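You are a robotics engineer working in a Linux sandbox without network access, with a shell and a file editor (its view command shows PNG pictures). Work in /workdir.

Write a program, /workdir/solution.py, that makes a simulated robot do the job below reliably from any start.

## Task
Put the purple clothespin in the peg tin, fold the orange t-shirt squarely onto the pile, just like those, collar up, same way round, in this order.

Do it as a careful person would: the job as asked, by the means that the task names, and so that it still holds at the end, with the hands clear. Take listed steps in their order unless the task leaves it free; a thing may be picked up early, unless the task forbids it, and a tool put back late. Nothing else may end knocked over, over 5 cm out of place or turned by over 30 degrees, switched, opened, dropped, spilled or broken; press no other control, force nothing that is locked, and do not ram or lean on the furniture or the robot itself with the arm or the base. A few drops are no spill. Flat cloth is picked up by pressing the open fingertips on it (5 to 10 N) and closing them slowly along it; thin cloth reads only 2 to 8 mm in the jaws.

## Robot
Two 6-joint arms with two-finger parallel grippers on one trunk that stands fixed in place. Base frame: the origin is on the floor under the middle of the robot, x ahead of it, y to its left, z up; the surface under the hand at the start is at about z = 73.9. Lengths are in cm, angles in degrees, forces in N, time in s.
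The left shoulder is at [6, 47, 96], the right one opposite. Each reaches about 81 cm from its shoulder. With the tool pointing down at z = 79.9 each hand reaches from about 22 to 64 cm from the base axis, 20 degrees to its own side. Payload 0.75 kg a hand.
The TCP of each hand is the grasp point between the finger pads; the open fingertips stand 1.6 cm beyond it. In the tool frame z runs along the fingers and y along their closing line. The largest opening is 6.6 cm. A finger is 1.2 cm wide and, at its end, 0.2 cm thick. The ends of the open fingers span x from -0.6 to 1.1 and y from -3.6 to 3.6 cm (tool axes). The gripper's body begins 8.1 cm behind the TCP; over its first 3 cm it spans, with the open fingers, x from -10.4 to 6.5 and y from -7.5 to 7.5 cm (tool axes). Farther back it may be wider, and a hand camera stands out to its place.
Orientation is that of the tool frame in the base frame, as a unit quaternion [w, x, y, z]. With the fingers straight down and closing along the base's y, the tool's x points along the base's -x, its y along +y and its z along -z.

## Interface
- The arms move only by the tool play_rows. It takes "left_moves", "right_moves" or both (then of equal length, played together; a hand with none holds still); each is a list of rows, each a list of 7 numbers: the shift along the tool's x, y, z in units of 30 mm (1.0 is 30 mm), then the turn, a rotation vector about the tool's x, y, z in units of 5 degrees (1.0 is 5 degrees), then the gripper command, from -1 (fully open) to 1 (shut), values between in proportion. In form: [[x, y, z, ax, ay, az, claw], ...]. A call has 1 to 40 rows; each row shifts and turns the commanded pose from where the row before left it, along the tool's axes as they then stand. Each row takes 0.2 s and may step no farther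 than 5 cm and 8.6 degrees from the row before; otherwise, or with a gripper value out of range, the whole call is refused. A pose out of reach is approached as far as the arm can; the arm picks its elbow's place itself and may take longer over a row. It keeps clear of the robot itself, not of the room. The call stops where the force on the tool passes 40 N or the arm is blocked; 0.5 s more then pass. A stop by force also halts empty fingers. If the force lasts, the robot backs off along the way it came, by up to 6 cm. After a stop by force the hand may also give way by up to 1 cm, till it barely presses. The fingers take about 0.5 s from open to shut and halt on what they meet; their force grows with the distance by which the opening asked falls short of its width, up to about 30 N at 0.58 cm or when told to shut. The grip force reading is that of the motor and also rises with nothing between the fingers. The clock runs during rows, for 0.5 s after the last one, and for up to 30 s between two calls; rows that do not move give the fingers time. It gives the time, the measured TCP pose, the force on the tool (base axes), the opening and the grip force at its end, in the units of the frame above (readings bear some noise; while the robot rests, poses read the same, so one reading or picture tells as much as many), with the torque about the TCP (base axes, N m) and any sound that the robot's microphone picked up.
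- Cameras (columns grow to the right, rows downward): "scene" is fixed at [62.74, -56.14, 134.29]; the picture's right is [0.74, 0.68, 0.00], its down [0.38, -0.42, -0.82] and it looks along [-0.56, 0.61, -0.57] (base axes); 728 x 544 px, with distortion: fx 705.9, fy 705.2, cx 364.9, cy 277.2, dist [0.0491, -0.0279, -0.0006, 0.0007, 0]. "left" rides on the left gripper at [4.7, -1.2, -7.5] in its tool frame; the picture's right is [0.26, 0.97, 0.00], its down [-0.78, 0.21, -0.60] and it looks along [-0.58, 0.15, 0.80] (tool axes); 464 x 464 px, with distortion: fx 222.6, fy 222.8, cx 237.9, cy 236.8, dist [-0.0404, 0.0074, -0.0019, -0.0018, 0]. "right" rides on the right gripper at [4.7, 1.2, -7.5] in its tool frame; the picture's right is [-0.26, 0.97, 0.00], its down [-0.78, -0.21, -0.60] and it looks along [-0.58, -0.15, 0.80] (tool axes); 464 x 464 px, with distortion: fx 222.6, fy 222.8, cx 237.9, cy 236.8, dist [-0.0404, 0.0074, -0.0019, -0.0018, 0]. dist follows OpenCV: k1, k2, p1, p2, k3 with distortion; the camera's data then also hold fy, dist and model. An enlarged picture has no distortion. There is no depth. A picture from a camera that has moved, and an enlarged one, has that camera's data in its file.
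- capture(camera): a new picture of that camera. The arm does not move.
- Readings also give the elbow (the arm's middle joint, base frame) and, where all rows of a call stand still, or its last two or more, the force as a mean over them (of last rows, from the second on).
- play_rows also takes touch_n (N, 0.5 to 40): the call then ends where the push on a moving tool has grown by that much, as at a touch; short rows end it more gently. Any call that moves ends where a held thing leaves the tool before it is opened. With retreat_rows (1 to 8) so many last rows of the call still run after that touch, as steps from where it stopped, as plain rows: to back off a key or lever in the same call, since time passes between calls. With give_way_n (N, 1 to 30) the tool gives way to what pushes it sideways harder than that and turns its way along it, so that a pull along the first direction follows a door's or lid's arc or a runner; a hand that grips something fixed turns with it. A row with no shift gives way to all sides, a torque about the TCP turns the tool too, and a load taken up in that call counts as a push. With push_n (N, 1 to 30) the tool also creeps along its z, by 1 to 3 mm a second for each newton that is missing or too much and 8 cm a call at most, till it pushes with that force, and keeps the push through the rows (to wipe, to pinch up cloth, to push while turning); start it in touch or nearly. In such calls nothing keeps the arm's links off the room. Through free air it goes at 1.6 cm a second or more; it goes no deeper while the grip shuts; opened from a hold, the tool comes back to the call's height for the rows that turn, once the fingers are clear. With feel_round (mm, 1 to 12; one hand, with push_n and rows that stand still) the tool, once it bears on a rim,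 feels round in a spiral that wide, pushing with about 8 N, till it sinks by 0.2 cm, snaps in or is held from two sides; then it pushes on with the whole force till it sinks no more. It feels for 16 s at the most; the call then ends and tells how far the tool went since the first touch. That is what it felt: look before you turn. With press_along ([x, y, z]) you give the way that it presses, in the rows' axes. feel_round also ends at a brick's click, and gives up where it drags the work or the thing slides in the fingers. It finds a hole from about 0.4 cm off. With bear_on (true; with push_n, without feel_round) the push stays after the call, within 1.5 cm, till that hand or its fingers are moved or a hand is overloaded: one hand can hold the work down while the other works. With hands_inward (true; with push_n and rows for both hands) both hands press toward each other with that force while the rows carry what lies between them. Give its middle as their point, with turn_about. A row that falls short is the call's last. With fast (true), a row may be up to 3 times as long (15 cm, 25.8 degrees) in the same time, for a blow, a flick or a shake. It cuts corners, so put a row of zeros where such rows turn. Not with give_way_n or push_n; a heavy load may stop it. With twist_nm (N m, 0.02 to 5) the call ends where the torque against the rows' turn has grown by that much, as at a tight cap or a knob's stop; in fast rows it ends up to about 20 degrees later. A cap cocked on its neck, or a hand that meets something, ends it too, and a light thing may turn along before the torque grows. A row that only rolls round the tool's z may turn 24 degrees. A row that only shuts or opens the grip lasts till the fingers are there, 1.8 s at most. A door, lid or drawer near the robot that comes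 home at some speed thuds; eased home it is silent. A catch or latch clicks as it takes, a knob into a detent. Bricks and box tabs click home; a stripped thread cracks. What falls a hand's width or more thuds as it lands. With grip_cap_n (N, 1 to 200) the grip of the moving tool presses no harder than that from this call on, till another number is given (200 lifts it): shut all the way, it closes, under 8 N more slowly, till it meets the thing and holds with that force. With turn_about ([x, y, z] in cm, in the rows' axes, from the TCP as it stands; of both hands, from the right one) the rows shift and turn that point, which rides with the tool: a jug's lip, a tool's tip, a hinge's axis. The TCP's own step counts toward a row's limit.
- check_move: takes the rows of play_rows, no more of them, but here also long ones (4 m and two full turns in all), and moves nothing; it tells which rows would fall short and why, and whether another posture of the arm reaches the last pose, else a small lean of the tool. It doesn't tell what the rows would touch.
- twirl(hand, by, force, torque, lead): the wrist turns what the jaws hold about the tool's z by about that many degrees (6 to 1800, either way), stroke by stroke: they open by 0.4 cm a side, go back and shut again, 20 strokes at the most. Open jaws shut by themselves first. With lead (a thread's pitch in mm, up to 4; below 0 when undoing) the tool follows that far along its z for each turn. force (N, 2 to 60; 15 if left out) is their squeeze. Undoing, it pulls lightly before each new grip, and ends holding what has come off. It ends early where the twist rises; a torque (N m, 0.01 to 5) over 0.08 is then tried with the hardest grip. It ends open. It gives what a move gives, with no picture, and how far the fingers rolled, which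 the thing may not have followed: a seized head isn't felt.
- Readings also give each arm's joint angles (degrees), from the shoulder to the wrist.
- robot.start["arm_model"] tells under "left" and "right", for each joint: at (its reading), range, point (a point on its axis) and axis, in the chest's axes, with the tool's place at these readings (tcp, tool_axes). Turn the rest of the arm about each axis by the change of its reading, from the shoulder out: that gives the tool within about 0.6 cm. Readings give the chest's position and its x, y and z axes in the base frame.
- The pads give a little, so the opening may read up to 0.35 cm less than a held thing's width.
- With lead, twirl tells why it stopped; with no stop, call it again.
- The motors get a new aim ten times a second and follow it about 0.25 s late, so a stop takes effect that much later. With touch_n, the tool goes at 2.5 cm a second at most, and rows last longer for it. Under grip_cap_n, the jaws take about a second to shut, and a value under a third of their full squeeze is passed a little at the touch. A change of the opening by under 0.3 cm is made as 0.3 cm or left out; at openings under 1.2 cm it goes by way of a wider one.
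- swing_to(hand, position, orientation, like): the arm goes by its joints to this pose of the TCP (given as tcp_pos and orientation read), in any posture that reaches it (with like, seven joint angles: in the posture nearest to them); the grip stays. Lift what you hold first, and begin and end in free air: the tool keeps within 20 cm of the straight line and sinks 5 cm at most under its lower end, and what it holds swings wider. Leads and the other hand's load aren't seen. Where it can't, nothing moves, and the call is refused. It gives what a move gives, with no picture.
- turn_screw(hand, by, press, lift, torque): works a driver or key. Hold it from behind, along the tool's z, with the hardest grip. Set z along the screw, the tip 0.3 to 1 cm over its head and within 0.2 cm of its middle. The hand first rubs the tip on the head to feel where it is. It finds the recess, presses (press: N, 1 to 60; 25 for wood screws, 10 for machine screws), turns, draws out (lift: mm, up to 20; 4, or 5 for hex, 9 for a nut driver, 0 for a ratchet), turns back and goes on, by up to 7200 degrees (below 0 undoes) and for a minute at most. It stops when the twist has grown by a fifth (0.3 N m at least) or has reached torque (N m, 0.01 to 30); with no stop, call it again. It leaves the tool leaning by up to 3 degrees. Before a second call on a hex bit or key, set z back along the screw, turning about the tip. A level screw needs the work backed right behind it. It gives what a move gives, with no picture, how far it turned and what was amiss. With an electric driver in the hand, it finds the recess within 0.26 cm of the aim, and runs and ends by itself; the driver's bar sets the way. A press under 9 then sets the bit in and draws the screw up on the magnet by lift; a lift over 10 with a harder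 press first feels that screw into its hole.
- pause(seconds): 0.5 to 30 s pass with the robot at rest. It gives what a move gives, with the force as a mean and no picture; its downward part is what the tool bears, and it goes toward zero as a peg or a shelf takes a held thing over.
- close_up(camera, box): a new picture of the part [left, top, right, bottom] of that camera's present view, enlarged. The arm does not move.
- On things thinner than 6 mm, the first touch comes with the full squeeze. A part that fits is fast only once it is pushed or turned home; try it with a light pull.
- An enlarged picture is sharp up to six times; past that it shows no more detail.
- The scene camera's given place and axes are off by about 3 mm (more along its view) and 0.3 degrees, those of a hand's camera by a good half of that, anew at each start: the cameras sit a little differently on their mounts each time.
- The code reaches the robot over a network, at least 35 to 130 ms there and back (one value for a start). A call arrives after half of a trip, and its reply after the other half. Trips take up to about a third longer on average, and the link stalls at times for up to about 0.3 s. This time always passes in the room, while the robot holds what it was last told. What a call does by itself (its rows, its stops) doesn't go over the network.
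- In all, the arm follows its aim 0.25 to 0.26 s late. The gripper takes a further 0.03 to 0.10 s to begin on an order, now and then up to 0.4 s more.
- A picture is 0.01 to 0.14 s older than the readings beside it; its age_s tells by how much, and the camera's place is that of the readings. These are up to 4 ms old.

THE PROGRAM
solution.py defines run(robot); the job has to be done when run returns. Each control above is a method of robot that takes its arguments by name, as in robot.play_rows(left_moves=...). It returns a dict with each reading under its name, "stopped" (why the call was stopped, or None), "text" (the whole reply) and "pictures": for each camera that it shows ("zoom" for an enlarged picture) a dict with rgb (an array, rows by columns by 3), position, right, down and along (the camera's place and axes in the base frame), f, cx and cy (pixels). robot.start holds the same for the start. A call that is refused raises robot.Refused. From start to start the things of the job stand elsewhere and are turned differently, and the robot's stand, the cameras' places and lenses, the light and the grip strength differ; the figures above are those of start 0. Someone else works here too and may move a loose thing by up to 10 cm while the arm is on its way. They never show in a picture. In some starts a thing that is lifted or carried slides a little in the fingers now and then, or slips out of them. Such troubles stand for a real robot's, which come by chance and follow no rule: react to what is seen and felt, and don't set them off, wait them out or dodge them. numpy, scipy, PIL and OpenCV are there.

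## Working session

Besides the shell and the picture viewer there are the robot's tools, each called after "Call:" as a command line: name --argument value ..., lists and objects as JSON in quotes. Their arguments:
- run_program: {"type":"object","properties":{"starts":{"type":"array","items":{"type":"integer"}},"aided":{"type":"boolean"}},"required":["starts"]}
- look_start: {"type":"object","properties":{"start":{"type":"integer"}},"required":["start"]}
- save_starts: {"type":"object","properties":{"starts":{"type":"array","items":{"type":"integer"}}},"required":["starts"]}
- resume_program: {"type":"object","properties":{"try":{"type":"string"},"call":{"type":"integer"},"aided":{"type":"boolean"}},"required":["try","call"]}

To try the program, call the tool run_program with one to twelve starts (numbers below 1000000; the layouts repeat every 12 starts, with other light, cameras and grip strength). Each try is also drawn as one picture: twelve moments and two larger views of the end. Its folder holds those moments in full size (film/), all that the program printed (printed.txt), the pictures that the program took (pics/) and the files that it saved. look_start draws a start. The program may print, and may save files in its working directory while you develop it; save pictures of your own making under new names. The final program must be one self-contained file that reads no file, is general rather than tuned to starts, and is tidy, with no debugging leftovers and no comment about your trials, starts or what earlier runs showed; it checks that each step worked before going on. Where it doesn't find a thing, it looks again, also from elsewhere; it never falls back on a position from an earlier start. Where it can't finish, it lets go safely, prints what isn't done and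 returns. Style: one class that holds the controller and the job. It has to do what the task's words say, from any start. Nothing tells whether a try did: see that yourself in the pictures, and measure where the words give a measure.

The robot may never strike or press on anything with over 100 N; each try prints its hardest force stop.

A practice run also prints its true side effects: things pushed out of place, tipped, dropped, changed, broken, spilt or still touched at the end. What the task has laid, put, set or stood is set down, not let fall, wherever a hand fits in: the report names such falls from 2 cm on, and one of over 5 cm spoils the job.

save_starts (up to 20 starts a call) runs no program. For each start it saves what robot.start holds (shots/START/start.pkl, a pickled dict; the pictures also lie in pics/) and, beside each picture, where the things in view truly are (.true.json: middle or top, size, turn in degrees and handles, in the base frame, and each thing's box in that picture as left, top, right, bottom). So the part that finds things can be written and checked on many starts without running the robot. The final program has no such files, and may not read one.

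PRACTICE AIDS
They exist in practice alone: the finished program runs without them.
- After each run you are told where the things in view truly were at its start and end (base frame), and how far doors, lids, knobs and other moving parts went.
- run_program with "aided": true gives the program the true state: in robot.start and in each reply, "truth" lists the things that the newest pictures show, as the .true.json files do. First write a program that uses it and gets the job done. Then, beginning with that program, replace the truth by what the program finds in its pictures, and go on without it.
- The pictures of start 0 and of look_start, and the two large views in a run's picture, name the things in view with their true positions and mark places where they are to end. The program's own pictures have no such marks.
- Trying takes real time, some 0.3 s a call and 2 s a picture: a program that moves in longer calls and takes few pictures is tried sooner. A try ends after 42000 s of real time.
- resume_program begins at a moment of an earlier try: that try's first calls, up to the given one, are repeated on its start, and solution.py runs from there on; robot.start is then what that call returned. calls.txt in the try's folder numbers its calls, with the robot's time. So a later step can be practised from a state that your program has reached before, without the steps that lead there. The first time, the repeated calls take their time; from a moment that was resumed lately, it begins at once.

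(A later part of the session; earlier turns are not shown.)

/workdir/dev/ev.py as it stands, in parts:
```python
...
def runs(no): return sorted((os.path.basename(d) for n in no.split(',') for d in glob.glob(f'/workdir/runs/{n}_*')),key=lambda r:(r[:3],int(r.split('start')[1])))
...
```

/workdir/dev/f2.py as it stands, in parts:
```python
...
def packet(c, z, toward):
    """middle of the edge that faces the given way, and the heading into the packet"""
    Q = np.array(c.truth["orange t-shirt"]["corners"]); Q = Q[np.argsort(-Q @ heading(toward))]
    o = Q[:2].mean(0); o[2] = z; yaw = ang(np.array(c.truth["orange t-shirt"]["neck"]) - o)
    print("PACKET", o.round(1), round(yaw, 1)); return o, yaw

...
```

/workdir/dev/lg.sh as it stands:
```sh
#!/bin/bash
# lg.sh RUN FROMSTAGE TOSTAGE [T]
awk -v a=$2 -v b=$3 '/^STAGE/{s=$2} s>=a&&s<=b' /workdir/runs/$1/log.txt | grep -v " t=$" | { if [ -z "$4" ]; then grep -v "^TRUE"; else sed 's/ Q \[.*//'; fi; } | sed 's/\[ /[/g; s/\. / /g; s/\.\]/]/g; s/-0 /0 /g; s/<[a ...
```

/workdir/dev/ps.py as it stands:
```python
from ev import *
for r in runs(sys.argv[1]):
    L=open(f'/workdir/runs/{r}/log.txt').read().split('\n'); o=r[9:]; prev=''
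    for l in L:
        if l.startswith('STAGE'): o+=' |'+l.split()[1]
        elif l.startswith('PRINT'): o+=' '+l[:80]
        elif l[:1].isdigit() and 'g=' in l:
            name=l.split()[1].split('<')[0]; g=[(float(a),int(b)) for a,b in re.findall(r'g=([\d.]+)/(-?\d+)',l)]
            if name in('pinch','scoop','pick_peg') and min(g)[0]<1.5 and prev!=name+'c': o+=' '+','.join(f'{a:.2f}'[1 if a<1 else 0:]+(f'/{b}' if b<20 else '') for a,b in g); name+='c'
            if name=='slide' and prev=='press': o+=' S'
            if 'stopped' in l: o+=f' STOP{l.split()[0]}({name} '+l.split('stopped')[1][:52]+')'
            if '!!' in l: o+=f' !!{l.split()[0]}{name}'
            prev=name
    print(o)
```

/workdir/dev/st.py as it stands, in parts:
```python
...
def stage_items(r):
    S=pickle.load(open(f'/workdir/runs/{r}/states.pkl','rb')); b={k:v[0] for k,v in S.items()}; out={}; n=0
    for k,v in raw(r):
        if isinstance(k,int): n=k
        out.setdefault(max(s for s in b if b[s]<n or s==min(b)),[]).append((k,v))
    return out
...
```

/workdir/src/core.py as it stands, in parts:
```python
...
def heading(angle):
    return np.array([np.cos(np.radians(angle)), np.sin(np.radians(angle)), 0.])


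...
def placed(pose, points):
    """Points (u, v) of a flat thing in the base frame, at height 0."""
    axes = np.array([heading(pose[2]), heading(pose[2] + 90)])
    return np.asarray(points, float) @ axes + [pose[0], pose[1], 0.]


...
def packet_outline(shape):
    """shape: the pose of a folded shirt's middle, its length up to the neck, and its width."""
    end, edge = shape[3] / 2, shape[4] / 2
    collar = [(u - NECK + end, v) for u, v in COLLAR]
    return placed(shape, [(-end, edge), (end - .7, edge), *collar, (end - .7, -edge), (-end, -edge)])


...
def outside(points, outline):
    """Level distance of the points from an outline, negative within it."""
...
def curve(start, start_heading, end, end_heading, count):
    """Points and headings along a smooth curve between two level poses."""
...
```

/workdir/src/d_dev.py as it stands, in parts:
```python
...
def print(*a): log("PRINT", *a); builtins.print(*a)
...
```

Call:
run_program --starts '[109,110,111,112,114,118]' --aided true

```text
start 109: the program ran to its end; ended at 270 s after 200 calls; force stops 0; side effects: none; picture: runs/034_start109/film.png
truly, at the start (base frame, cm): purple clothespin middle [29.1, 24.8, 74.4], turned 60.0 degrees; peg tin top [26.7, -49.7, 74.4], turned -179.0 degrees; orange t-shirt middle [46.8, -11.1, 74.2], its own corners (two of the hem, then the upper outer ends) [[22.4, -25.9, 74.1], [24.9, 7.3, 74.2], [60.1, 13.3, 74.2], [56.4, -37.1, 74.2]], the middle of its top edge [67.0, -12.6, 74.1], 100% lying open; peg tin middle [26.7, -49.7, 75.9], turned -89.0 degrees; folded child t-shirt middle [50.0, -51.2, 77.0], turned -111.0 degrees; folded child t-shirt middle [49.9, -50.8, 74.9], turned -113.0 degrees; clothespin jaw middle [29.9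, 24.5, 74.4], turned to -0.0 degrees (shut 0.0, open 14.0)
truly, at the end (base frame, cm): purple clothespin middle [27.0, -49.4, 74.8], turned -179.0 degrees; peg tin top [26.7, -49.7, 74.4], turned -179.0 degrees; orange t-shirt middle [49.6, -51.7, 79.4], its own corners (two of the hem, then the upper outer ends) [[59.3, -52.5, 79.7], [55.2, -57.3, 79.2], [54.6, -49.9, 79.0], [52.3, -58.2, 80.9]], the middle of its top edge [57.9, -55.2, 78.3], 26% lying open; folded child t-shirt middle [50.0, -51.2, 77.0], turned -111.0 degrees; folded child t-shirt middle [49.9, -50.8, 74.9], turned -113.0 degrees; peg tin middle [26.7, -49.7, 75.9], turned -89.0 degrees; clothespin jaw middle [26.8, -48.6, 74.8], turned to -0.0 degrees (shut 0.0, open 14.0); mending carton middle [69.3, 44.4, 79.9], turned -99.0 degrees; rag carton middle [59.8, -83.2, 79.9], turned -89.0 degrees
truly, parts that move: clothespin jaw turns from 0 (shut) to 14 (open) degrees: -0 at the start, -0 to -0 on the way, -0 at the end

start 110: the program ran to its end; ended at 263 s after 201 calls; force stops 0; side effects: none; picture: runs/034_start110/film.png
truly, at the start (base frame, cm): purple clothespin middle [38.0, 25.7, 73.7], turned -161.0 degrees; peg tin top [33.8, -42.2, 73.6], turned 170.0 degrees; orange t-shirt middle [47.2, -10.3, 73.4], its own corners (two of the hem, then the upper outer ends) [[22.8, -25.1, 73.4], [25.5, 8.1, 73.4], [60.6, 13.9, 73.5], [56.6, -36.4, 73.5]], the middle of its top edge [67.4, -12.0, 73.4], 100% lying open; peg tin middle [33.8, -42.2, 75.2], turned -100.0 degrees; folded child t-shirt middle [55.9, -51.4, 76.3], turned -122.0 degrees; folded child t-shirt middle [55.8, -50.5, 74.2], turned -125.0 degrees; clothespin jaw middle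 [37.7, 26.4, 73.7], turned to -0.0 degrees (shut 0.0, open 14.0)
truly, at the end (base frame, cm): purple clothespin middle [33.5, -42.5, 74.1], turned -180.0 degrees; peg tin top [33.8, -42.2, 73.6], turned 170.0 degrees; orange t-shirt middle [71.2, -19.9, 74.6], its own corners (two of the hem, then the upper outer ends) [[76.6, -14.4, 75.4], [77.6, -14.6, 75.0], [71.0, -18.2, 75.0], [77.5, -20.6, 76.0]], the middle of its top edge [79.7, -14.3, 73.4], 26% lying open; folded child t-shirt middle [55.9, -51.4, 76.3], turned -122.0 degrees; folded child t-shirt middle [55.8, -50.5, 74.2], turned -125.0 degrees; mending carton middle [71.9, 45.9, 79.2], turned -100.0 degrees; peg tin middle [33.8, -42.2, 75.2], turned -100.0 degrees; clothespin jaw middle [33.4, -41.7, 74.1], turned to -0.0 degrees (shut 0.0, open 14.0)
truly, parts that move: clothespin jaw turns from 0 (shut) to 14 (open) degrees: -0 at the start, -0 to -0 on the way, -0 at the end
Stopped because row 1 steps farther than a row can; nothing moved. Not done: laying it on the pile; making it smooth and square there

start 111: the program ran to its end; ended at 247 s after 194 calls; force stops 0; side effects: none; picture: runs/034_start111/film.png
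truly, at the start (base frame, cm): purple clothespin middle [31.1, 38.0, 73.8], turned 16.0 degrees; peg tin top [30.7, -22.7, 73.8], turned 176.0 degrees; orange t-shirt middle [48.1, 8.2, 73.6], its own corners (two of the hem, then the upper outer ends) [[25.9, -9.7, 73.5], [24.0, 23.5, 73.6], [58.1, 34.1, 73.7], [61.0, -16.3, 73.7]], the middle of its top edge [68.3, 9.4, 73.5], 100% lying open; peg tin middle [30.7, -22.7, 75.4], turned -94.0 degrees; clothespin jaw middle [31.4, 37.2, 73.8], turned to -0.0 degrees (shut 0.0, open 14.0)
truly, at the end (base frame, cm): purple clothespin middle [30.7, -22.4, 74.2], turned -1.0 degrees; peg tin top [30.7, -22.7, 73.8], turned 176.0 degrees; orange t-shirt middle [55.7, -36.4, 78.8], its own corners (two of the hem, then the upper outer ends) [[62.8, -33.0, 78.6], [63.5, -38.2, 78.8], [57.7, -32.4, 78.4], [61.3, -41.2, 80.0]], the middle of its top edge [66.5, -33.9, 78.3], 28% lying open; folded child t-shirt middle [56.1, -36.2, 76.5], turned -74.0 degrees; folded child t-shirt middle [56.0, -35.3, 74.4], turned -76.0 degrees; rag carton middle [70.5, -61.6, 79.4], turned -82.0 degrees; clothespin jaw middle [30.8, -23.2, 74.2], turned to -0.0 degrees (shut 0.0, open 14.0); peg tin middle [30.7, -22.7, 75.4], turned -94.0 degrees
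truly, parts that move: clothespin jaw turns from 0 (shut) to 14 (open) degrees: -0 at the start, -0 to -0 on the way, -0 at the end

start 112: the program ran to its end; ended at 270 s after 193 calls; force stops 0; side effects: none; picture: runs/034_start112/film.png
truly, at the start (base frame, cm): purple clothespin middle [37.2, 35.0, 73.8], turned -107.0 degrees; peg tin top [27.3, -31.2, 73.8], turned -174.0 degrees; orange t-shirt middle [44.5, -4.2, 73.6], its own corners (two of the hem, then the upper outer ends) [[21.8, -21.6, 73.5], [20.8, 11.7, 73.6], [55.1, 21.4, 73.7], [56.7, -29.0, 73.6]], the middle of its top edge [64.7, -3.5, 73.5], 100% lying open; peg tin middle [27.3, -31.2, 75.4], turned -84.0 degrees; clothespin jaw middle [36.4, 35.2, 73.8], turned to -0.0 degrees (shut 0.0, open 14.0); folded child t-shirt middle [49.1, -44.4, 76.5], turned -74.0 degrees; folded child t-shirt middle [48.9, -43.5, 74.4], turned -77.0 degrees
truly, at the end (base frame, cm): purple clothespin middle [27.1, -31.0, 74.2], turned -4.0 degrees; peg tin top [27.3, -31.2, 73.8], turned -174.0 degrees; orange t-shirt middle [49.1, -44.3, 78.9], its own corners (two of the hem, then the upper outer ends) [[57.1, -39.1, 78.3], [57.4, -44.0, 79.6], [49.1, -42.7, 78.0], [54.4, -48.5, 79.7]], the middle of its top edge [59.7, -42.8, 78.3], 27% lying open; folded child t-shirt middle [49.1, -44.4, 76.5], turned -74.0 degrees; folded child t-shirt middle [48.9, -43.5, 74.4], turned -77.0 degrees; peg tin middle [27.3, -31.2, 75.4], turned -84.0 degrees; clothespin jaw middle [27.1, -31.8, 74.2], turned to -0.0 degrees (shut 0.0, open 14.0); mending carton middle [62.5, 55.8, 79.4], turned -93.0 degrees; rag carton middle [66.6, -72.2, 79.4], turned -83.0 degrees
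truly, parts that move: clothespin jaw turns from 0 (shut) to 14 (open) degrees: -0 at the start, -0 to -0 on the way, -0 at the end

start 114: the program ran to its end; ended at 268 s after 203 calls; force stops 0; side effects: none; picture: runs/034_start114/film.png
truly, at the start (base frame, cm): purple clothespin middle [44.2, 34.0, 73.8], turned -143.0 degrees; peg tin top [24.6, -33.2, 73.8], turned 168.0 degrees; orange t-shirt middle [45.9, 3.0, 73.6], its own corners (two of the hem, then the upper outer ends) [[23.6, -14.9, 73.5], [21.8, 18.4, 73.5], [56.0, 28.8, 73.6], [58.7, -21.6, 73.6]], the middle of its top edge [66.1, 4.1, 73.5], 100% lying open; clothespin jaw middle [43.6, 34.6, 73.8], turned to -0.0 degrees (shut 0.0, open 14.0); peg tin middle [24.6, -33.2, 75.3], turned -102.0 degrees; folded child t-shirt middle [53.0, -40.2, 76.4], turned -66.0 degrees; folded child t-shirt middle [52.7, -40.0, 74.3], turned -68.0 degrees
truly, at the end (base frame, cm): purple clothespin middle [24.0, -32.8, 74.2], turned -177.0 degrees; peg tin top [24.7, -33.2, 73.8], turned 168.0 degrees; orange t-shirt middle [53.1, -40.8, 78.9], its own corners (two of the hem, then the upper outer ends) [[60.8, -36.0, 79.2], [60.7, -38.5, 79.0], [55.6, -34.2, 78.4], [59.0, -44.1, 80.3]], the middle of its top edge [61.7, -36.2, 77.9], 25% lying open; folded child t-shirt middle [53.0, -40.2, 76.4], turned -66.0 degrees; folded child t-shirt middle [52.7, -40.0, 74.3], turned -68.0 degrees; rag carton middle [62.4, -66.3, 79.3], turned -84.0 degrees; peg tin middle [24.7, -33.2, 75.3], turned -102.0 degrees; clothespin jaw middle [23.8, -32.0, 74.2], turned to -0.0 degrees (shut 0.0, open 14.0)
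truly, parts that move: clothespin jaw turns from 0 (shut) to 14 (open) degrees: -0 at the start, -0 to -0 on the way, -0 at the end

start 118: the program ran to its end; ended at 247 s after 197 calls; force stops 0; side effects: none; picture: runs/034_start118/film.png
truly, at the start (base frame, cm): purple clothespin middle [29.5, 20.2, 74.4], turned 17.0 degrees; peg tin top [32.9, -38.8, 74.3], turned -163.0 degrees; orange t-shirt middle [49.9, 0.9, 74.1], its own corners (two of the hem, then the upper outer ends) [[26.9, -15.9, 74.1], [26.6, 17.4, 74.1], [61.2, 26.2, 74.2], [61.6, -24.3, 74.2]], the middle of its top edge [70.2, 1.0, 74.1], 100% lying open; clothespin jaw middle [29.8, 19.5, 74.4], turned to -0.0 degrees (shut 0.0, open 14.0); peg tin middle [32.9, -38.8, 75.9], turned -73.0 degrees
truly, at the end (base frame, cm): purple clothespin middle [32.8, -37.4, 74.8], turned 9.0 degrees; orange t-shirt middle [57.6, -43.3, 79.4], its own corners (two of the hem, then the upper outer ends) [[65.3, -39.9, 79.5], [65.6, -44.0, 79.1], [58.0, -39.6, 78.9], [63.1, -48.6, 80.2]], the middle of its top edge [68.3, -40.4, 78.2], 27% lying open; folded child t-shirt middle [57.8, -42.6, 77.0], turned -80.0 degrees; folded child t-shirt middle [57.8, -41.7, 74.9], turned -83.0 degrees; peg tin middle [32.9, -38.8, 75.9], turned -73.0 degrees; clothespin jaw middle [33.0, -38.1, 74.8], turned to -0.0 degrees (shut 0.0, open 14.0); rag carton middle [68.8, -70.0, 79.9], turned -84.0 degrees; mending carton middle [67.9, 58.0, 79.9], turned -95.0 degrees
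truly, parts that move: clothespin jaw turns from 0 (shut) to 14 (open) degrees: -0 at the start, -0 to -0 on the way, -0 at the end
```

```bash
cd /workdir/dev && python3 ev.py 034 && cp ../pics/a.png ../pics/b.png && python3 st.py 034 2,3,4 && python3 ps.py 034 && python3 yw.py 034; cd ..; dev/lg.sh 034_start110 4 5 | tail -22 | cut -c1-220
```

```text
start109 mid [-0.2 -0.6  1.3] neck [ 8.8 -0.9] top 4.0 Q [-10.3  -9. ] [ 7.7 -9.2] [10.7  7.6] [-9.7  8.4]
start110 mid [-3.7 34.8 -2.8] neck [ 0.5 44.1] top -0.1 Q [ 8.9 39.7] [ 0.6 22.4] [-8.4 47.4] [-15.3  29.4]
start111 mid [-0.4 -0.1  1.3] neck [10.6 -0.7] top 3.6 Q [-10.7  -7.7] [ 9.  -9.1] [11.4  7.4] [-9.9  9.7]
start112 mid [0.  0.1 1.4] neck [10.6 -1.4] top 3.5 Q [-10.   -7.1] [ 9.9 -9.6] [9.8 9.2] [-8.4  9.5]
start114 mid [-0.2 -0.6  1.4] neck [9.6 0.1] top 4.0 Q [-9.5 -8.7] [ 9.6 -8.7] [10.3  8.1] [-10.1   7.7]
start118 mid [-0.3 -0.7  1.4] neck [10.7  0.3] top 3.8 Q [-8.8 -9.1] [10.3 -9.1] [10.   7.8] [-10.4   7.8]
109 yaw 1 w [8.3 8.7] [8.9 9.1] |2 -43,-1 -42,2 -10,-6 -9,6 size [20.7 18. ] |3 -4,1 -4,-3 -9,3 -6,-5 |5 2,3 -3,-1 -3,6 -6,-1 |6 0,3 -2,-3 -5,4 -4,-5
110 yaw -3 w [8.2 9.1] [7.5 9.4] |2 -41,-2 -41,1 -7,-6 -8,5 size [20.1 17.9] |3 -4,1 -4,0 -10,2 -6,-4 |5 -3,1 -2,0 -9,-2 -4,-6
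111 yaw -3 w [8.2 8.4] [9.  9.3] |2 -42,0 -43,4 -9,-5 -9,7 size [21.2 18. ] |3 -5,0 -5,-4 -10,2 -7,-7 |5 -4,1 -4,-4 -9,3 -6,-6 |6 -3,2 -4,-4 -8,3 -7,-6
112 yaw -5 w [8.  8.8] [8.8 9.6] |2 -42,-2 -43,1 -9,-5 -9,5 size [20.2 18.5] |3 -3,1 -3,-1 -12,1 -7,-5 |5 -2,4 -2,-1 -10,3 -6,-4 |6 -2,4 -3,-1 -10,3 -6,-4
114 yaw 0 w [8.5 8.5] [7.7 9.4] |2 -43,-1 -42,0 -8,-5 -9,6 size [20.4 17.6] |3 -3,-0 -4,-2 -7,4 -7,-7 |5 -1,0 -2,-2 -5,4 -5,-7 |6 -1,1 -2,-2 -5,4 -6,-6
118 yaw -3 w [8.  8.3] [9.1 9.1] |2 -42,-2 -42,2 -9,-5 -9,6 size [20.8 18. ] |3 -4,0 -4,-3 -12,2 -7,-7 |5 -3,1 -3,-3 -10,3 -7,-7 |6 -3,1 -3,-3 -10,3 -7,-7
109 |0 1.21/15 1.25/14 |1 S .20,.23 |2 .20,.20 |3 .23,.35 |4 .43 |5 .90 |6
110 |0 1.15/14 1.22/12 |1 S .22,.18 |2 .18,.34 |3 .31,.32 |4 .34 |5 .76 !!182tow_onto_pile PRINT Stopped because row 1 steps farther than a row can; nothing moved. Not don !!194press !!195press !!196press !!197press !!198press
111 |0 1.26/16 1.26/15 |1 S .22,.20 |2 .20,.20 |3 .32,.30 !!140pinchc |4 .38/6 |5 .88 |6
112 |0 1.25/11 1.25/11 |1 S .19,.19 |2 .19,.34 |3 .23,.27 !!140pinchc !!148let_go |4 .34 |5 .91 |6
114 |0 1.18/12 1.22/12 |1 S .23,.23 |2 .19,.42 |3 .30,.38 |4 .42/5 |5 .99 |6
118 |0 1.30/14 1.30/15 |1 S .23,.23 |2 .20,.22 |3 .27,.34 !!143pinchc |4 .38 |5 .99 |6
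034_start109 start  10.4 (Q   9.9 ax  11.6) bear   6.2 dist 61 pile -20.4 (-21) err fit  -3.1 Q  -3.7 ax  -1.9 off -0.2 -0.6 size [20.4 17.9] [18.7 17.6] pileerr -0.7  0.3
034_start111 start   6.9 (Q   6.1 ax  10.1) bear  17.1 dist 48 pile  18.7 ( 16) err fit  -5.8 Q  -5.2 ax  -3.0 off  0.0 -0.0 size [21.3 17.6] [20.2 17.3] pileerr -0.5 -0.3
034_start112 start  13.3 (Q  13.4 ax  13.7) bear  13.5 dist 52 pile  17.4 ( 16) err fit  -3.9 Q  -3.3 ax  -7.9 off  0.5  0.2 size [20.2 17.8] [19.2 18.1] pileerr -0.5  0.0
034_start114 start  13.7 (Q  12.2 ax  16.8) bear  18.2 dist 53 pile  25.3 ( 24) err fit   0.7 Q   0.1 ax   4.1 off -0.0 -0.6 size [20.4 17. ] [18.8 17. ] pileerr -0.8 -0.1
034_start118 start  11.6 (Q  12.0 ax  16.4) bear  14.2 dist 56 pile  10.4 ( 10) err fit   2.5 Q   1.5 ax   5.2 off  0.1 -0.5 size [20.3 17.3] [19.  17.6] pileerr -0.6 -0.4
180 scoop t=234.2 | r [45.2 4.2 75.7] d=[1 -0.9 0.4] l=40 F=[-4 -5 3] g=5.99/0
181 scoop t=236.3 | r [44.4 4.1 74.4] d=[-0.2 0.9 0.6] l=41 F=[3 6 5] g=0.76/21
182 tow_onto_pile t=240.9 | r [73.6 -23.2 76.2] d=[19.6 32.5 -3 ] l=42 F=[1 0 1] g=0.68/18 !! rightrm can: row 19 (row 19: joint 2 at its end (1 is at the shoulder); short by 0.6
PRINT Stopped because row 1 steps farther than a row can; nothing moved Not done: laying it on the pile; making it smooth and square there
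183 press t=242.6 | l [36.1 37.8 99.1] d=[0 0 -0.9] l=1 F=[0 -1 0] g=6.59/0
184 press t=243.8 | l [36 37.8 98.5] d=[0 0 -0] l=1 F=[2 -1 0] g=6.59/0
185 press t=245.1 | l [35.9 37.8 98 ] d=[-0.1 0 -0.1] l=1 F=[1 -1 1] g=6.59/0
186 press t=246.3 | l [36 37.8 97.3] d=[0 0 -0.1] l=1 F=[0 0 1] g=6.59/0
187 press t=247.5 | l [36 37.8 96.7] d=[0 0 -0.2] l=1 F=[1 -1 2] g=6.59/0
188 press t=248.7 | l [36 37.8 96 ] d=[0 0 -0.1] l=1 F=[0 0 1] g=6.59/0
189 press t=249.9 | l [36 37.8 95.4] d=[0 0 -0.2] l=1 F=[0 -1 1] g=6.59/0
190 press t=251.1 | l [36.1 37.8 94.7] d=[0 0 -0.1] l=1 F=[1 1 2] g=6.59/0
191 press t=252.3 | l [36.1 37.8 94.1] d=[0.1 0 -0.1] l=1 F=[0 0 1] g=6.59/0
192 press t=253.5 | l [36.1 37.8 93.4] d=[0 0 -0.2] l=1 F=[1 0 0] g=6.59/0
193 give_up t=255.0 | l [36.1 37.7 93.3] d=[0 -0.1 0.4] l=1 F=[0 0 1] g=2.99/0
194 press t=256.2 | r [73.7 -23.2 76 ] d=[0 0 -0.2] l=43 F=[1 1 1] g=0.68/19 !! rightrm can: row 3 (row 3: joint 2 at its end (1 is at the shoulder); short by 0.0 c
195 press t=257.4 | r [73.6 -23.2 75.7] d=[-0.1 -0.1 0.1] l=43 F=[0 0 2] g=0.68/18 !! rightrm can: row 2 (row 2: joint 2 at its end (1 is at the shoulder); short by 0.0 c
196 press t=258.4 | r [73.6 -23.3 75.5] d=[-0.1 -0.1 0.3] l=43 F=[2 0 1] g=0.68/18 !! rightrm can: row 2 (row 2: joint 2 at its end (1 is at the shoulder); short by 0.0 c
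197 press t=259.4 | r [73.6 -23.3 75.3] d=[-0.1 -0.2 0.3] l=43 F=[3 1 2] g=0.68/18 !! rightrm can: row 2 (row 2: joint 2 at its end (1 is at the shoulder); short by 0.0 c
198 press t=260.6 | r [73.6 -23.4 75 ] d=[-0.1 -0.2 0.3] l=44 F=[4 2 4] g=0.68/19 !! rightrm can: row 3 (row 3: joint 2 at its end (1 is at the shoulder); short by 0.0 c
199 give_up t=262.0 | r [73.7 -23.3 75.1] d=[0.1 -0.2 0.6] l=53 F=[1 -1 7] g=2.97/0
200 rise t=263.4 | r [72.8 -23.6 86.8] d=[-0.9 -0.5 -2.8] l=50 F=[-1 -1 -1] g=2.99/0
```

View /workdir/pics/b.png

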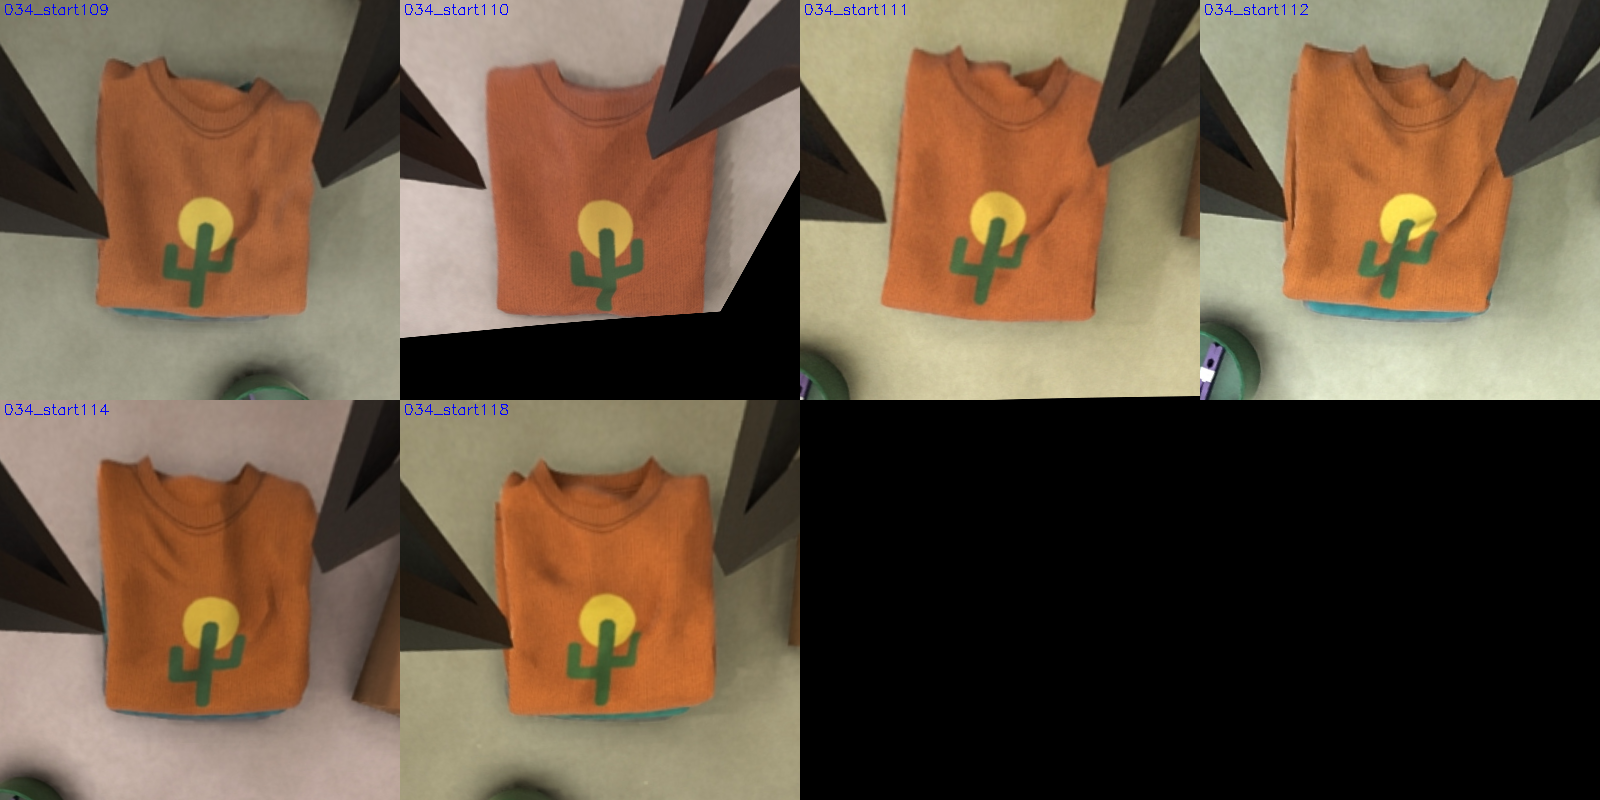

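```bash
cd /workdir; dev/lg.sh 034_start110 4 5 | grep "FIT\|tow_round\|let_go" | cut -c1-160; cd dev; cat > x16.py <<'E'
from st import *
from core import *
def plan(packet,pile,free=1,trail=14.,crab=8.,st=12):
    offset=np.array([0,-5.]); start=placed(packet,offset); goal=placed(pile,offset)
    first,last=(yaw-(90+crab)*free for yaw in(packet[2],pile[2]))
    a,c=curve(start-trail*heading(first),first,goal-(trail+st)*heading(last),last,16)
    return np.array([p+trail*heading(q) for p,q in zip(a,c)]),c
for r in runs('026,034'):
    I=stage_items(r); F=[f for k,f in raw(r) if k=='fit']
    pile=[f for f in F if f['thing']=='pile'][-1]['res'][0]; p0=[v for k,v in I[4] if k=='fit'][-1]['res'][0]; tin=[f for f in F if f['thing']=='tin'][-1]['res'][0]
    T,c=plan(p0,pile); d=np.linalg.norm(T[:,:2]-[6,-47],axis=1)
    cl=min(outside(np.r_[tin,0][None],packet_outline([*placed([*t[:2],q+98],(0,5))[:2],q+98,21,18]))[0]-5.2 for t,q in zip(T,c))
    print(r,p0[:3],pile[:3],'tin',tin,'xmax %.0f reach %.0f tinclear %.1f'%(T[:,0].max(),d.max(),cl),(c[[0,3,7,11,15]]+98).round())
R={k:v for k,v in raw('034_start110') if isinstance(k,int)}; print([l for l in R[182]['text'].split('\n') if not l.startswith(('left_','right_','chest'))],R[182]['stopped'])
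E
python3 x16.py
```

```text
FIT pile [55.4 -50.9 -31.2 20.8 18.2] cov 0.99 out 0.00 guess [55.7 -51.1 -31 ]
164 tow_round t=210.7 | l [37.3 17.6 76.1] d=[2.4 10.6 -0.5] l=1 F=[-1 1 0] g=0.31/33
165 tow_round t=213.3 | l [35.1 7.1 76.6] d=[0.2 0.1 0 ] l=0 F=[-3 3 1] g=0.31/34
166 let_go t=215.7 | l [32.9 6.8 79.6] d=[0.3 0.3 -1 ] l=1 F=[1 -1 -1] g=2.02/0
FIT shirt [43 8.5 14.2 19.4 17.8] cov 0.95 out 0.00 guess [43.8 9.5 15 ]
FIT shirt [42.5 8 13.9 18.2 17.6] cov 0.95 out 0.00 guess [43 8.5 14.2]
026_start0 [35.3  2.3  6.1] [ 47.6 -40.5  19.9] tin [ 24.3 -25.6] xmax 47 reach 52 tinclear 2.9 [10. 20. 26. 26. 20.]
026_start1 [43.6  9.2 16.8] [ 49.4 -50.7 -20.7] tin [ 26.8 -49.4] xmax 65 reach 64 tinclear 10.8 [ 24.  37.  39.  22. -21.]
026_start2 [42.4 13.3 13.6] [ 55.3 -50.8 -31.6] tin [ 33.4 -42.1] xmax 76 reach 72 tinclear 10.8 [ 25.  44.  48.  29. -32.]
026_start3 [41.9  9.4 11.1] [ 55.6 -37.   17.4] tin [ 30.4 -23.6] xmax 56 reach 62 tinclear 6.1 [15. 25. 31. 28. 17.]
026_start4 [37.2  2.3 10.8] [ 48.7 -44.6  17.6] tin [ 27.2 -31.7] xmax 48 reach 54 tinclear 2.5 [14. 21. 25. 24. 18.]
026_start5 [42.4 12.7 15.4] [ 56.4 -28.2   5.3] tin [ 33.5 -22.4] xmax 63 reach 69 tinclear 8.3 [24. 42. 49. 38.  5.]
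026_start6 [36.   6.1  8.1] [ 52.4 -40.9  25.6] tin [ 23.7 -33. ] xmax 51 reach 56 tinclear 8.5 [12. 20. 27. 29. 26.]
026_start7 [40.5  5.6  3.8] [ 48.  -42.4  -1.4] tin [ 25.1 -36.7] xmax 56 reach 58 tinclear 9.1 [11. 28. 34. 25. -1.]
026_start8 [44.  11.3  5.6] [ 54.7 -36.4  -6.5] tin [ 29.7 -25.6] xmax 65 reach 68 tinclear 12.0 [16. 37. 45. 32. -7.]
026_start9 [42.2  7.5  5.1] [ 53.6 -43.8  -9.2] tin [ 31.2 -34.4] xmax 65 reach 64 tinclear 9.5 [16. 37. 45. 32. -9.]
026_start10 [43.7  7.3  3.8] [ 57.5 -43.1  11. ] tin [ 32.6 -38.4] xmax 60 reach 61 tinclear 9.6 [11. 26. 34. 29. 11.]
026_start11 [42.8  8.6  7.4] [ 53.6 -55.3   3.7] tin [ 32.9 -41.9] xmax 58 reach 61 tinclear 5.7 [13. 24. 29. 22.  4.]
034_start109 [42.9 10.1 10.4] [ 49.5 -50.7 -20.4] tin [ 26.8 -49.2] xmax 65 reach 63 tinclear 10.8 [ 19.  35.  39.  23. -20.]
034_start110 [43.   8.5 14.2] [ 55.4 -50.9 -31.2] tin [ 33.5 -42.3] xmax 76 reach 72 tinclear 10.8 [ 26.  45.  50.  31. -31.]
034_start111 [41.6  9.2  6.9] [ 55.7 -36.6  18.7] tin [ 30.6 -23.6] xmax 55 reach 62 tinclear 5.6 [12. 23. 30. 29. 19.]
034_start112 [36.5  5.8 13.3] [ 48.6 -44.5  17.4] tin [ 27.  -31.7] xmax 48 reach 56 tinclear 2.7 [16. 22. 25. 24. 17.]
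034_start114 [35.7  9.8 13.7] [ 52.4 -40.6  25.3] tin [ 23.8 -32.7] xmax 51 reach 59 tinclear 8.4 [16. 22. 26. 27. 25.]
034_start118 [43.4 11.3 11.6] [ 57.2 -43.1  10.4] tin [ 32.5 -38.2] xmax 60 reach 65 tinclear 9.5 [17. 28. 33. 27. 10.]
['time_s: 240.9', 'right hand out of reach, approached as far as the arm can: row 19 (row 19: joint 2 at its end (1 is at the shoulder); short by 0.6 cm and 0.0 degrees)', "right joints allow a turn about the tool's z of: [230.0, -110.0]"] None
```

```bash
cd /workdir; ls; ls src dev | head -100; wc -l src/*.py; cat src/a_head.py
```

```text
dev
pics
runs
shots
solution.py
src
start0
dev:
base.py
cal.py
col.py
cv.py
e1.py
e2.py
e3.py
ed.py
ev.py
f1.py
f2.py
fake.py
fv.py
lg.sh
mk.sh
mont.py
piles.py
pnp.py
ps.py
pv.py
s2.sh
s3.sh
show.sh
sn.py
st.py
t1.py
top.py
u.py
vis.py
x1.py
x10.py
x11.py
x12.py
x13.py
x14.py
x15.py
x16.py
x2.py
x3.py
x4.py
x5.py
x6.py
x7.py
x8.py
x9.py
yw.py
yw2.py

src:
a_head.py
b_ctl.py
c_job.py
core.py
d_dev.py
mk.py
x_chk.py
x_dry.py
x_look.py
x_snap.py
x_t.py
   281 src/a_head.py
   286 src/b_ctl.py
   378 src/c_job.py
   945 src/core.py
    61 src/d_dev.py
    12 src/mk.py
    10 src/x_chk.py
    13 src/x_dry.py
    14 src/x_look.py
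     9 src/x_snap.py
    13 src/x_t.py
  2022 total
"""Put the purple clothespin in the peg tin, then fold the orange t-shirt onto the pile.

Lengths are in cm and angles in degrees. A hand's place is that of its fingertips. A flat
thing's pose is (x, y, yaw); in its own axes u runs towards the collar and v to the left.
"""
import cv2
import numpy as np
from scipy.optimize import least_squares
from scipy.spatial.transform import Rotation

SIDE = {"left": 1, "right": -1}
HAND = {1: "left", -1: "right"}
SHOULDER = {hand: np.array([6., 47. * side, 96.]) for hand, side in SIDE.items()}
DOWN = Rotation.from_matrix(np.diag([-1., 1., -1.]))
UP = np.array([0., 0., 1.])
LEVEL = np.array([1., 1., 0.])
TIP = 1.6                                   # from the TCP to the fingertips
OPEN = 6.6
UPPER_ARM, FOREARM, WRIST = 30.6, 29.9, 21.6
FLAT_SIDE = [(0, 16.65), (26.5, 16.65), (24.9, 20.3), (34.4, 25.5), (40.8, 14)]
COLLAR = [(43.8, 6.6), (45, 5.3), (43.5, 0), (45, -5.3), (43.8, -6.6)]
NECK = 43.5                                 # from the hem to the back of the collar
PILE_LENGTH, PILE_WIDTH, PILE_HEIGHT = 21.4, 18.9, 4.1
TIN_RADIUS, TIN_HEIGHT = 5.15, 4.


# ---------------------------------------------------------------- geometry

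def heading(angle):
    return np.array([np.cos(np.radians(angle)), np.sin(np.radians(angle)), 0.])


def angle_of(vector):
    return np.degrees(np.arctan2(vector[1], vector[0]))


def wrapped(angle, period=360.):
    return (angle + period / 2) % period - period / 2


def placed(pose, points):
    """Points (u, v) of a flat thing in the base frame, at height 0."""
    axes = np.array([heading(pose[2]), heading(pose[2] + 90)])
    return np.asarray(points, float) @ axes + [pose[0], pose[1], 0.]


def pose_of(points):
    """The middle of the points and the heading of their long axis."""
    middle = points.mean(0)
    return np.r_[middle[:2], angle_of(np.linalg.svd(points - middle, full_matrices=False)[2][0])]


def shirt_outline(shape):
    """shape: the hem's pose, then a side and its half widths at hem and shoulder per fold."""
    sides = {1: FLAT_SIDE, -1: FLAT_SIDE}
    for side, at_hem, at_shoulder in np.reshape(shape[3:], (-1, 3)):
        sides[round(side)] = [(0, at_hem), (46.3 - .38 * at_shoulder, at_shoulder)]
    return placed(shape, sides[1] + COLLAR + [(u, -v) for u, v in sides[-1][::-1]])


def packet_outline(shape):
    """shape: the pose of a folded shirt's middle, its length up to the neck, and its width."""
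    end, edge = shape[3] / 2, shape[4] / 2
    collar = [(u - NECK + end, v) for u, v in COLLAR]
    return placed(shape, [(-end, edge), (end - .7, edge), *collar, (end - .7, -edge), (-end, -edge)])


def tin_outline(middle):
    return np.array([[*middle, 0.] + TIN_RADIUS * heading(a) for a in range(0, 360, 20)])


def outside(points, outline):
    """Level distance of the points from an outline, negative within it."""
    a = outline[:, :2]
    edge = np.roll(a, -1, 0) - a
    d = points[:, None, :2] - a
    along = np.clip((d * edge).sum(-1) / (edge * edge).sum(-1), 0, 1)
    distance = np.linalg.norm(d - along[..., None] * edge, axis=-1).min(1)
    spans = (d[..., 1] >= 0) != (d[..., 1] >= edge[:, 1])
    before = (d[..., 0] * edge[:, 1] < d[..., 1] * edge[:, 0]) == (edge[:, 1] > 0)
    return np.where((spans & before).sum(1) % 2, -distance, distance)


def curve(start, start_heading, end, end_heading, count):
    """Points and headings along a smooth curve between two level poses."""
    t = np.linspace(0, 1, count + 1)[1:, None]
    chord = end - start
    a, b = (np.linalg.norm(chord) * heading(h) for h in (start_heading, end_heading))
    c2, c3 = 3 * chord - 2 * a - b, a + b - 2 * chord
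    return start + a * t + c2 * t**2 + c3 * t**3, angle_of((a + 2 * c2 * t + 3 * c3 * t**2).T)


def leaned(turn, lean, toward):
    """The orientation with its fingers swung by lean toward that heading."""
    return Rotation.from_rotvec(np.radians(lean) * heading(toward - 90)) * turn


def tool(yaw=0., lean=0., toward=0.):
    """Fingers down, the camera looking along yaw and the jaws closing across it."""
    return leaned(Rotation.from_euler("z", yaw, degrees=True) * DOWN, lean, toward)


def azimuth(hand, tip):
    return angle_of(tip - SHOULDER[hand])


def spare_reach(hand, tip, turn):
    wrist = tip - WRIST * turn.apply(UP) - SHOULDER[hand]
    out, up = np.hypot(wrist[0], wrist[1]), wrist[2]
    lowest = np.radians(10.)
    if np.arctan2(up, out) > lowest:
        return UPPER_ARM + FOREARM - np.hypot(out, up)
    return FOREARM - np.hypot(max(out - UPPER_ARM * np.cos(lowest), 0), up - UPPER_ARM * np.sin(lowest))


def reaching(hand, tip, turn, spare=.6, toward=None):
    """The orientation, leaned no more than the arm needs to get there."""
    toward = azimuth(hand, tip) if toward is None else toward
    for lean in np.arange(0, 50, .5):
        result = leaned(turn, lean, toward)
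        if spare_reach(hand, tip, result) >= spare:
            break
    return result


def base_lean(tip):
    """How far the fingers must point back for the gripper to clear the robot's base."""
    return np.clip((27. - tip[0]) * 5, 0, 28)


# ---------------------------------------------------------------- pictures

def lens(picture):
    matrix = np.array([[picture["f"], 0, picture["cx"]],
                       [0, picture.get("fy", picture["f"]), picture["cy"]], [0, 0, 1.]])
    return matrix, np.array(picture.get("dist", np.zeros(5)), float)


def axes_of(picture):
    return np.array([picture["right"], picture["down"], picture["along"]], float)


def sample(picture, image, points):
    """What the image shows at a grid of points; 0 where they are out of view."""
    local = (points - picture["position"]) @ axes_of(picture).T
    x, y = (local[..., i] / np.maximum(local[..., 2], 1e-3) for i in (0, 1))
    matrix, (k1, k2, p1, p2, k3) = lens(picture)
    r = np.minimum(x * x + y * y, 3)
    gain = 1 + k1 * r + k2 * r**2 + k3 * r**3
    column = matrix[0, 0] * (x * gain + 2 * p1 * x * y + p2 * (r + 2 * x * x)) + matrix[0, 2]
    row = matrix[1, 1] * (y * gain + p1 * (r + 2 * y * y) + 2 * p2 * x * y) + matrix[1, 2]
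    column, row = (np.where(r < 3, c, -9).astype(np.float32) for c in (column, row))
    return cv2.remap(image, column, row, cv2.INTER_LINEAR)


def table_grid(height, step):
    x, y = np.mgrid[18:78:step, -72:72:step]
    return np.dstack([x, y, np.full_like(x, height)])


def morphed(mask, operation, size):
    return cv2.morphologyEx(mask.astype(np.uint8), operation, np.ones((size, size), np.uint8))


def colour_masks(picture):
    """The picture's pixels sorted by their tint against that of the table."""
    logs = np.log(cv2.GaussianBlur(picture["rgb"].astype(np.float32), (0, 0), .8) + 6)
    seen = sample(picture, logs, table_grid(74., .5)).reshape(-1, 3)
    seen = seen[seen.min(1) > 1]
    if not len(seen):
        seen = logs.reshape(-1, 3)
    pale = seen.min(1)
    logs -= np.median(seen[pale > np.percentile(pale, 95) - .25], 0)
    red, blue, light = logs[..., 0] - logs[..., 1], logs[..., 2] - logs[..., 1], logs.max(-1)
    strong = red[(red > .33) & (light > -.5)]
    orange = red > .68 * (np.median(strong) if len(strong) > 200 else .45)
    teal = blue > .25 * red + .07
    masks = {"shirt": (orange & (blue < 0) & (light > -1.1)) | ((blue < -.5) & (light > -.15)),
             "peg": (blue > .2) & (red > .03) & (light > -1.) | (blue > .34) & (red > .08),
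             "tin": (red < -.13) & ~teal,
             "pile": (red < -.28) & teal,
             "dark": morphed((light < -.8) & (abs(red) < .17), cv2.MORPH_OPEN, 5),
             "plain": morphed((light > -.8) & (abs(red) < .15) & (abs(blue) < .2), cv2.MORPH_OPEN, 3)}
    return {name: mask.astype(np.uint8) for name, mask in masks.items()}


def patches(view, thing, height, least, most):
    """The thing's colour patches of that area in cm², largest first, as points at that height."""
    step = .2
    grid = table_grid(height, step)
    mask = sample(view, view[thing] * 255, grid) > 127
    count, labels = cv2.connectedComponents(morphed(mask, cv2.MORPH_DILATE, 13))
    found = [grid[mask & (labels == i)] for i in range(1, count)]
    return sorted((p for p in found if least <= len(p) * step**2 <= most), key=len, reverse=True)


def border_rays(view, thing):
    """Rays through the thing's border, leaving out where an arm or the frame cuts it."""
    contours, _ = cv2.findContours(morphed(view[thing], cv2.MORPH_OPEN, 3),
                                   cv2.RETR_EXTERNAL, cv2.CHAIN_APPROX_NONE)
    ground = view["plain"] | view["pile"] if thing == "shirt" else view["plain"]
    free = morphed(ground, cv2.MORPH_DILATE, 9) > morphed(view["dark"], cv2.MORPH_DILATE, 9)
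    free[:3] = free[-3:] = free[:, :3] = free[:, -3:] = False
    pixels = [p for c in contours if len(c) > 50 for p in c[:, 0] if free[p[1], p[0]]]
    if not pixels:
        return np.zeros((0, 3))
    flat = cv2.undistortPoints(np.array(pixels, float)[:, None], *lens(view))[:, 0]
    rays = np.c_[flat, np.ones(len(flat))] @ axes_of(view)
    return rays[rays[:, 2] < -.2]


def hits(eye, rays, height):
    return eye + rays * ((height - eye[2]) / rays[:, 2:])


def fit(views, thing, outline, guess, spread, heights, window=8., least_x=0.):
    """Fit outline(shape) to the thing's border, allowing each camera its own small error.

    Gives the shape, each camera's angular error, the share of the outline that was seen,
    and the share of the border that lies well outside the outline.
    """
    guess, size = np.array(guess, float), len(guess)
    borders = []
    for view in views:
        rays = border_rays(view, thing)
        points = hits(view["position"], rays, np.mean(heights))
        near = (abs(outside(points, outline(guess))) < window) & (points[:, 0] > least_x)
        _, spaced = np.unique(np.round(points[near, :2] / .8), axis=0, return_index=True)
        borders.append(rays[near][spaced])

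    def seen(x):
        layers = [[] for _ in heights]
        for view, rays, error in zip(views, borders, x[size:].reshape(-1, 6)):
            turn = Rotation.from_rotvec(np.radians(error[:3])).as_matrix()
            eye = view["pivot"] + turn @ (view["position"] - view["pivot"]) + error[3:]
            for layer, height in zip(layers, heights):
                layer.append(hits(eye, rays @ turn.T, height))
        points = np.array([np.vstack(layer) for layer in layers])
        misses = np.array([outside(layer, outline(x[:size])) for layer in points])
        return points[misses.argmin(0), np.arange(points.shape[1])], misses.min(0)

    def residuals(x, scale):
        misses = seen(x)[1]
        return np.r_[np.sign(misses) * scale * np.sqrt(np.log1p((misses / scale)**2)) / .6, (x - prior) / doubt]

    x = prior = np.r_[guess, np.zeros(6 * len(views))]
    doubt = np.concatenate([spread] + [np.repeat(view["doubt"], 3) for view in views])
    for scale in (4., .6):
        x = least_squares(residuals, x, args=(scale,), x_scale=doubt, max_nfev=20).x
    points, misses = seen(x)
    if len(points) < 8:
        return guess, np.zeros((len(views), 3)), 0., 0.
    corners = outline(x[:size])
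    rim = np.vstack([np.linspace(a, b, int(np.linalg.norm(b - a)) + 1, endpoint=False)
                     for a, b in zip(corners, np.roll(corners, -1, 0))])
    covered = np.linalg.norm((rim[rim[:, 0] > least_x, None] - points)[..., :2], axis=-1).min(1) < 1.3
    return x[:size], x[size:].reshape(-1, 6)[:, :3], covered.mean(), (misses > 2.5).mean()


def landmark_shift(picture, outline, at, search=3.5, window=3.2, step=.1):
    """How far the cloth's outline round a landmark lies from its expected place, seen close up."""
    n, k = int((window + search) / step), int(window / step)
    a, b = np.mgrid[-n:n + 1, -n:n + 1] * step
    image = sample(picture, picture["rgb"], at + np.dstack([a, b, 0 * a]))
    logs, light = np.log(image.astype(np.float32) + 6), image.max(-1)
    redness = cv2.GaussianBlur(logs[..., 0] - .7 * logs[..., 1] - .3 * logs[..., 2], (0, 0), 1)
    lit = light >= .5 * np.percentile(light, 90)
    low, high = np.percentile(redness[lit], [8, 92])
    cloth = (redness > low + max(.17, .45 * (high - low))) & (light > 45)
    label = np.where(cloth, 1., -1. * morphed(lit | cloth, cv2.MORPH_ERODE, 5)).astype(np.float32)
    disc = np.hypot(a, b)[n - k:n + k + 1, n - k:n + k + 1] <= window
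    known = cv2.matchTemplate(abs(label), disc.astype(np.float32), cv2.TM_CCORR)
    scores = []
    for yaw in (0, -5, 5, -10, 10):
        corners = Rotation.from_euler("z", yaw, degrees=True).apply(outline - at)[:, 1::-1] / step + k
        inside = cv2.fillPoly(np.zeros(disc.shape, np.uint8), [np.round(corners * 16).astype(np.int32)], 1, shift=4)
        match = cv2.matchTemplate(label, ((inside * 2. - 1) * disc).astype(np.float32), cv2.TM_CCORR)
        scores.append((match - .85 * known) / disc.sum() - .003 * (a * a + b * b)[k:-k, k:-k] - .001 * abs(yaw))
    _, i, j = np.unravel_index(np.argmax(scores), np.shape(scores))
    return np.array([i - n + k, j - n + k, 0]) * step
```

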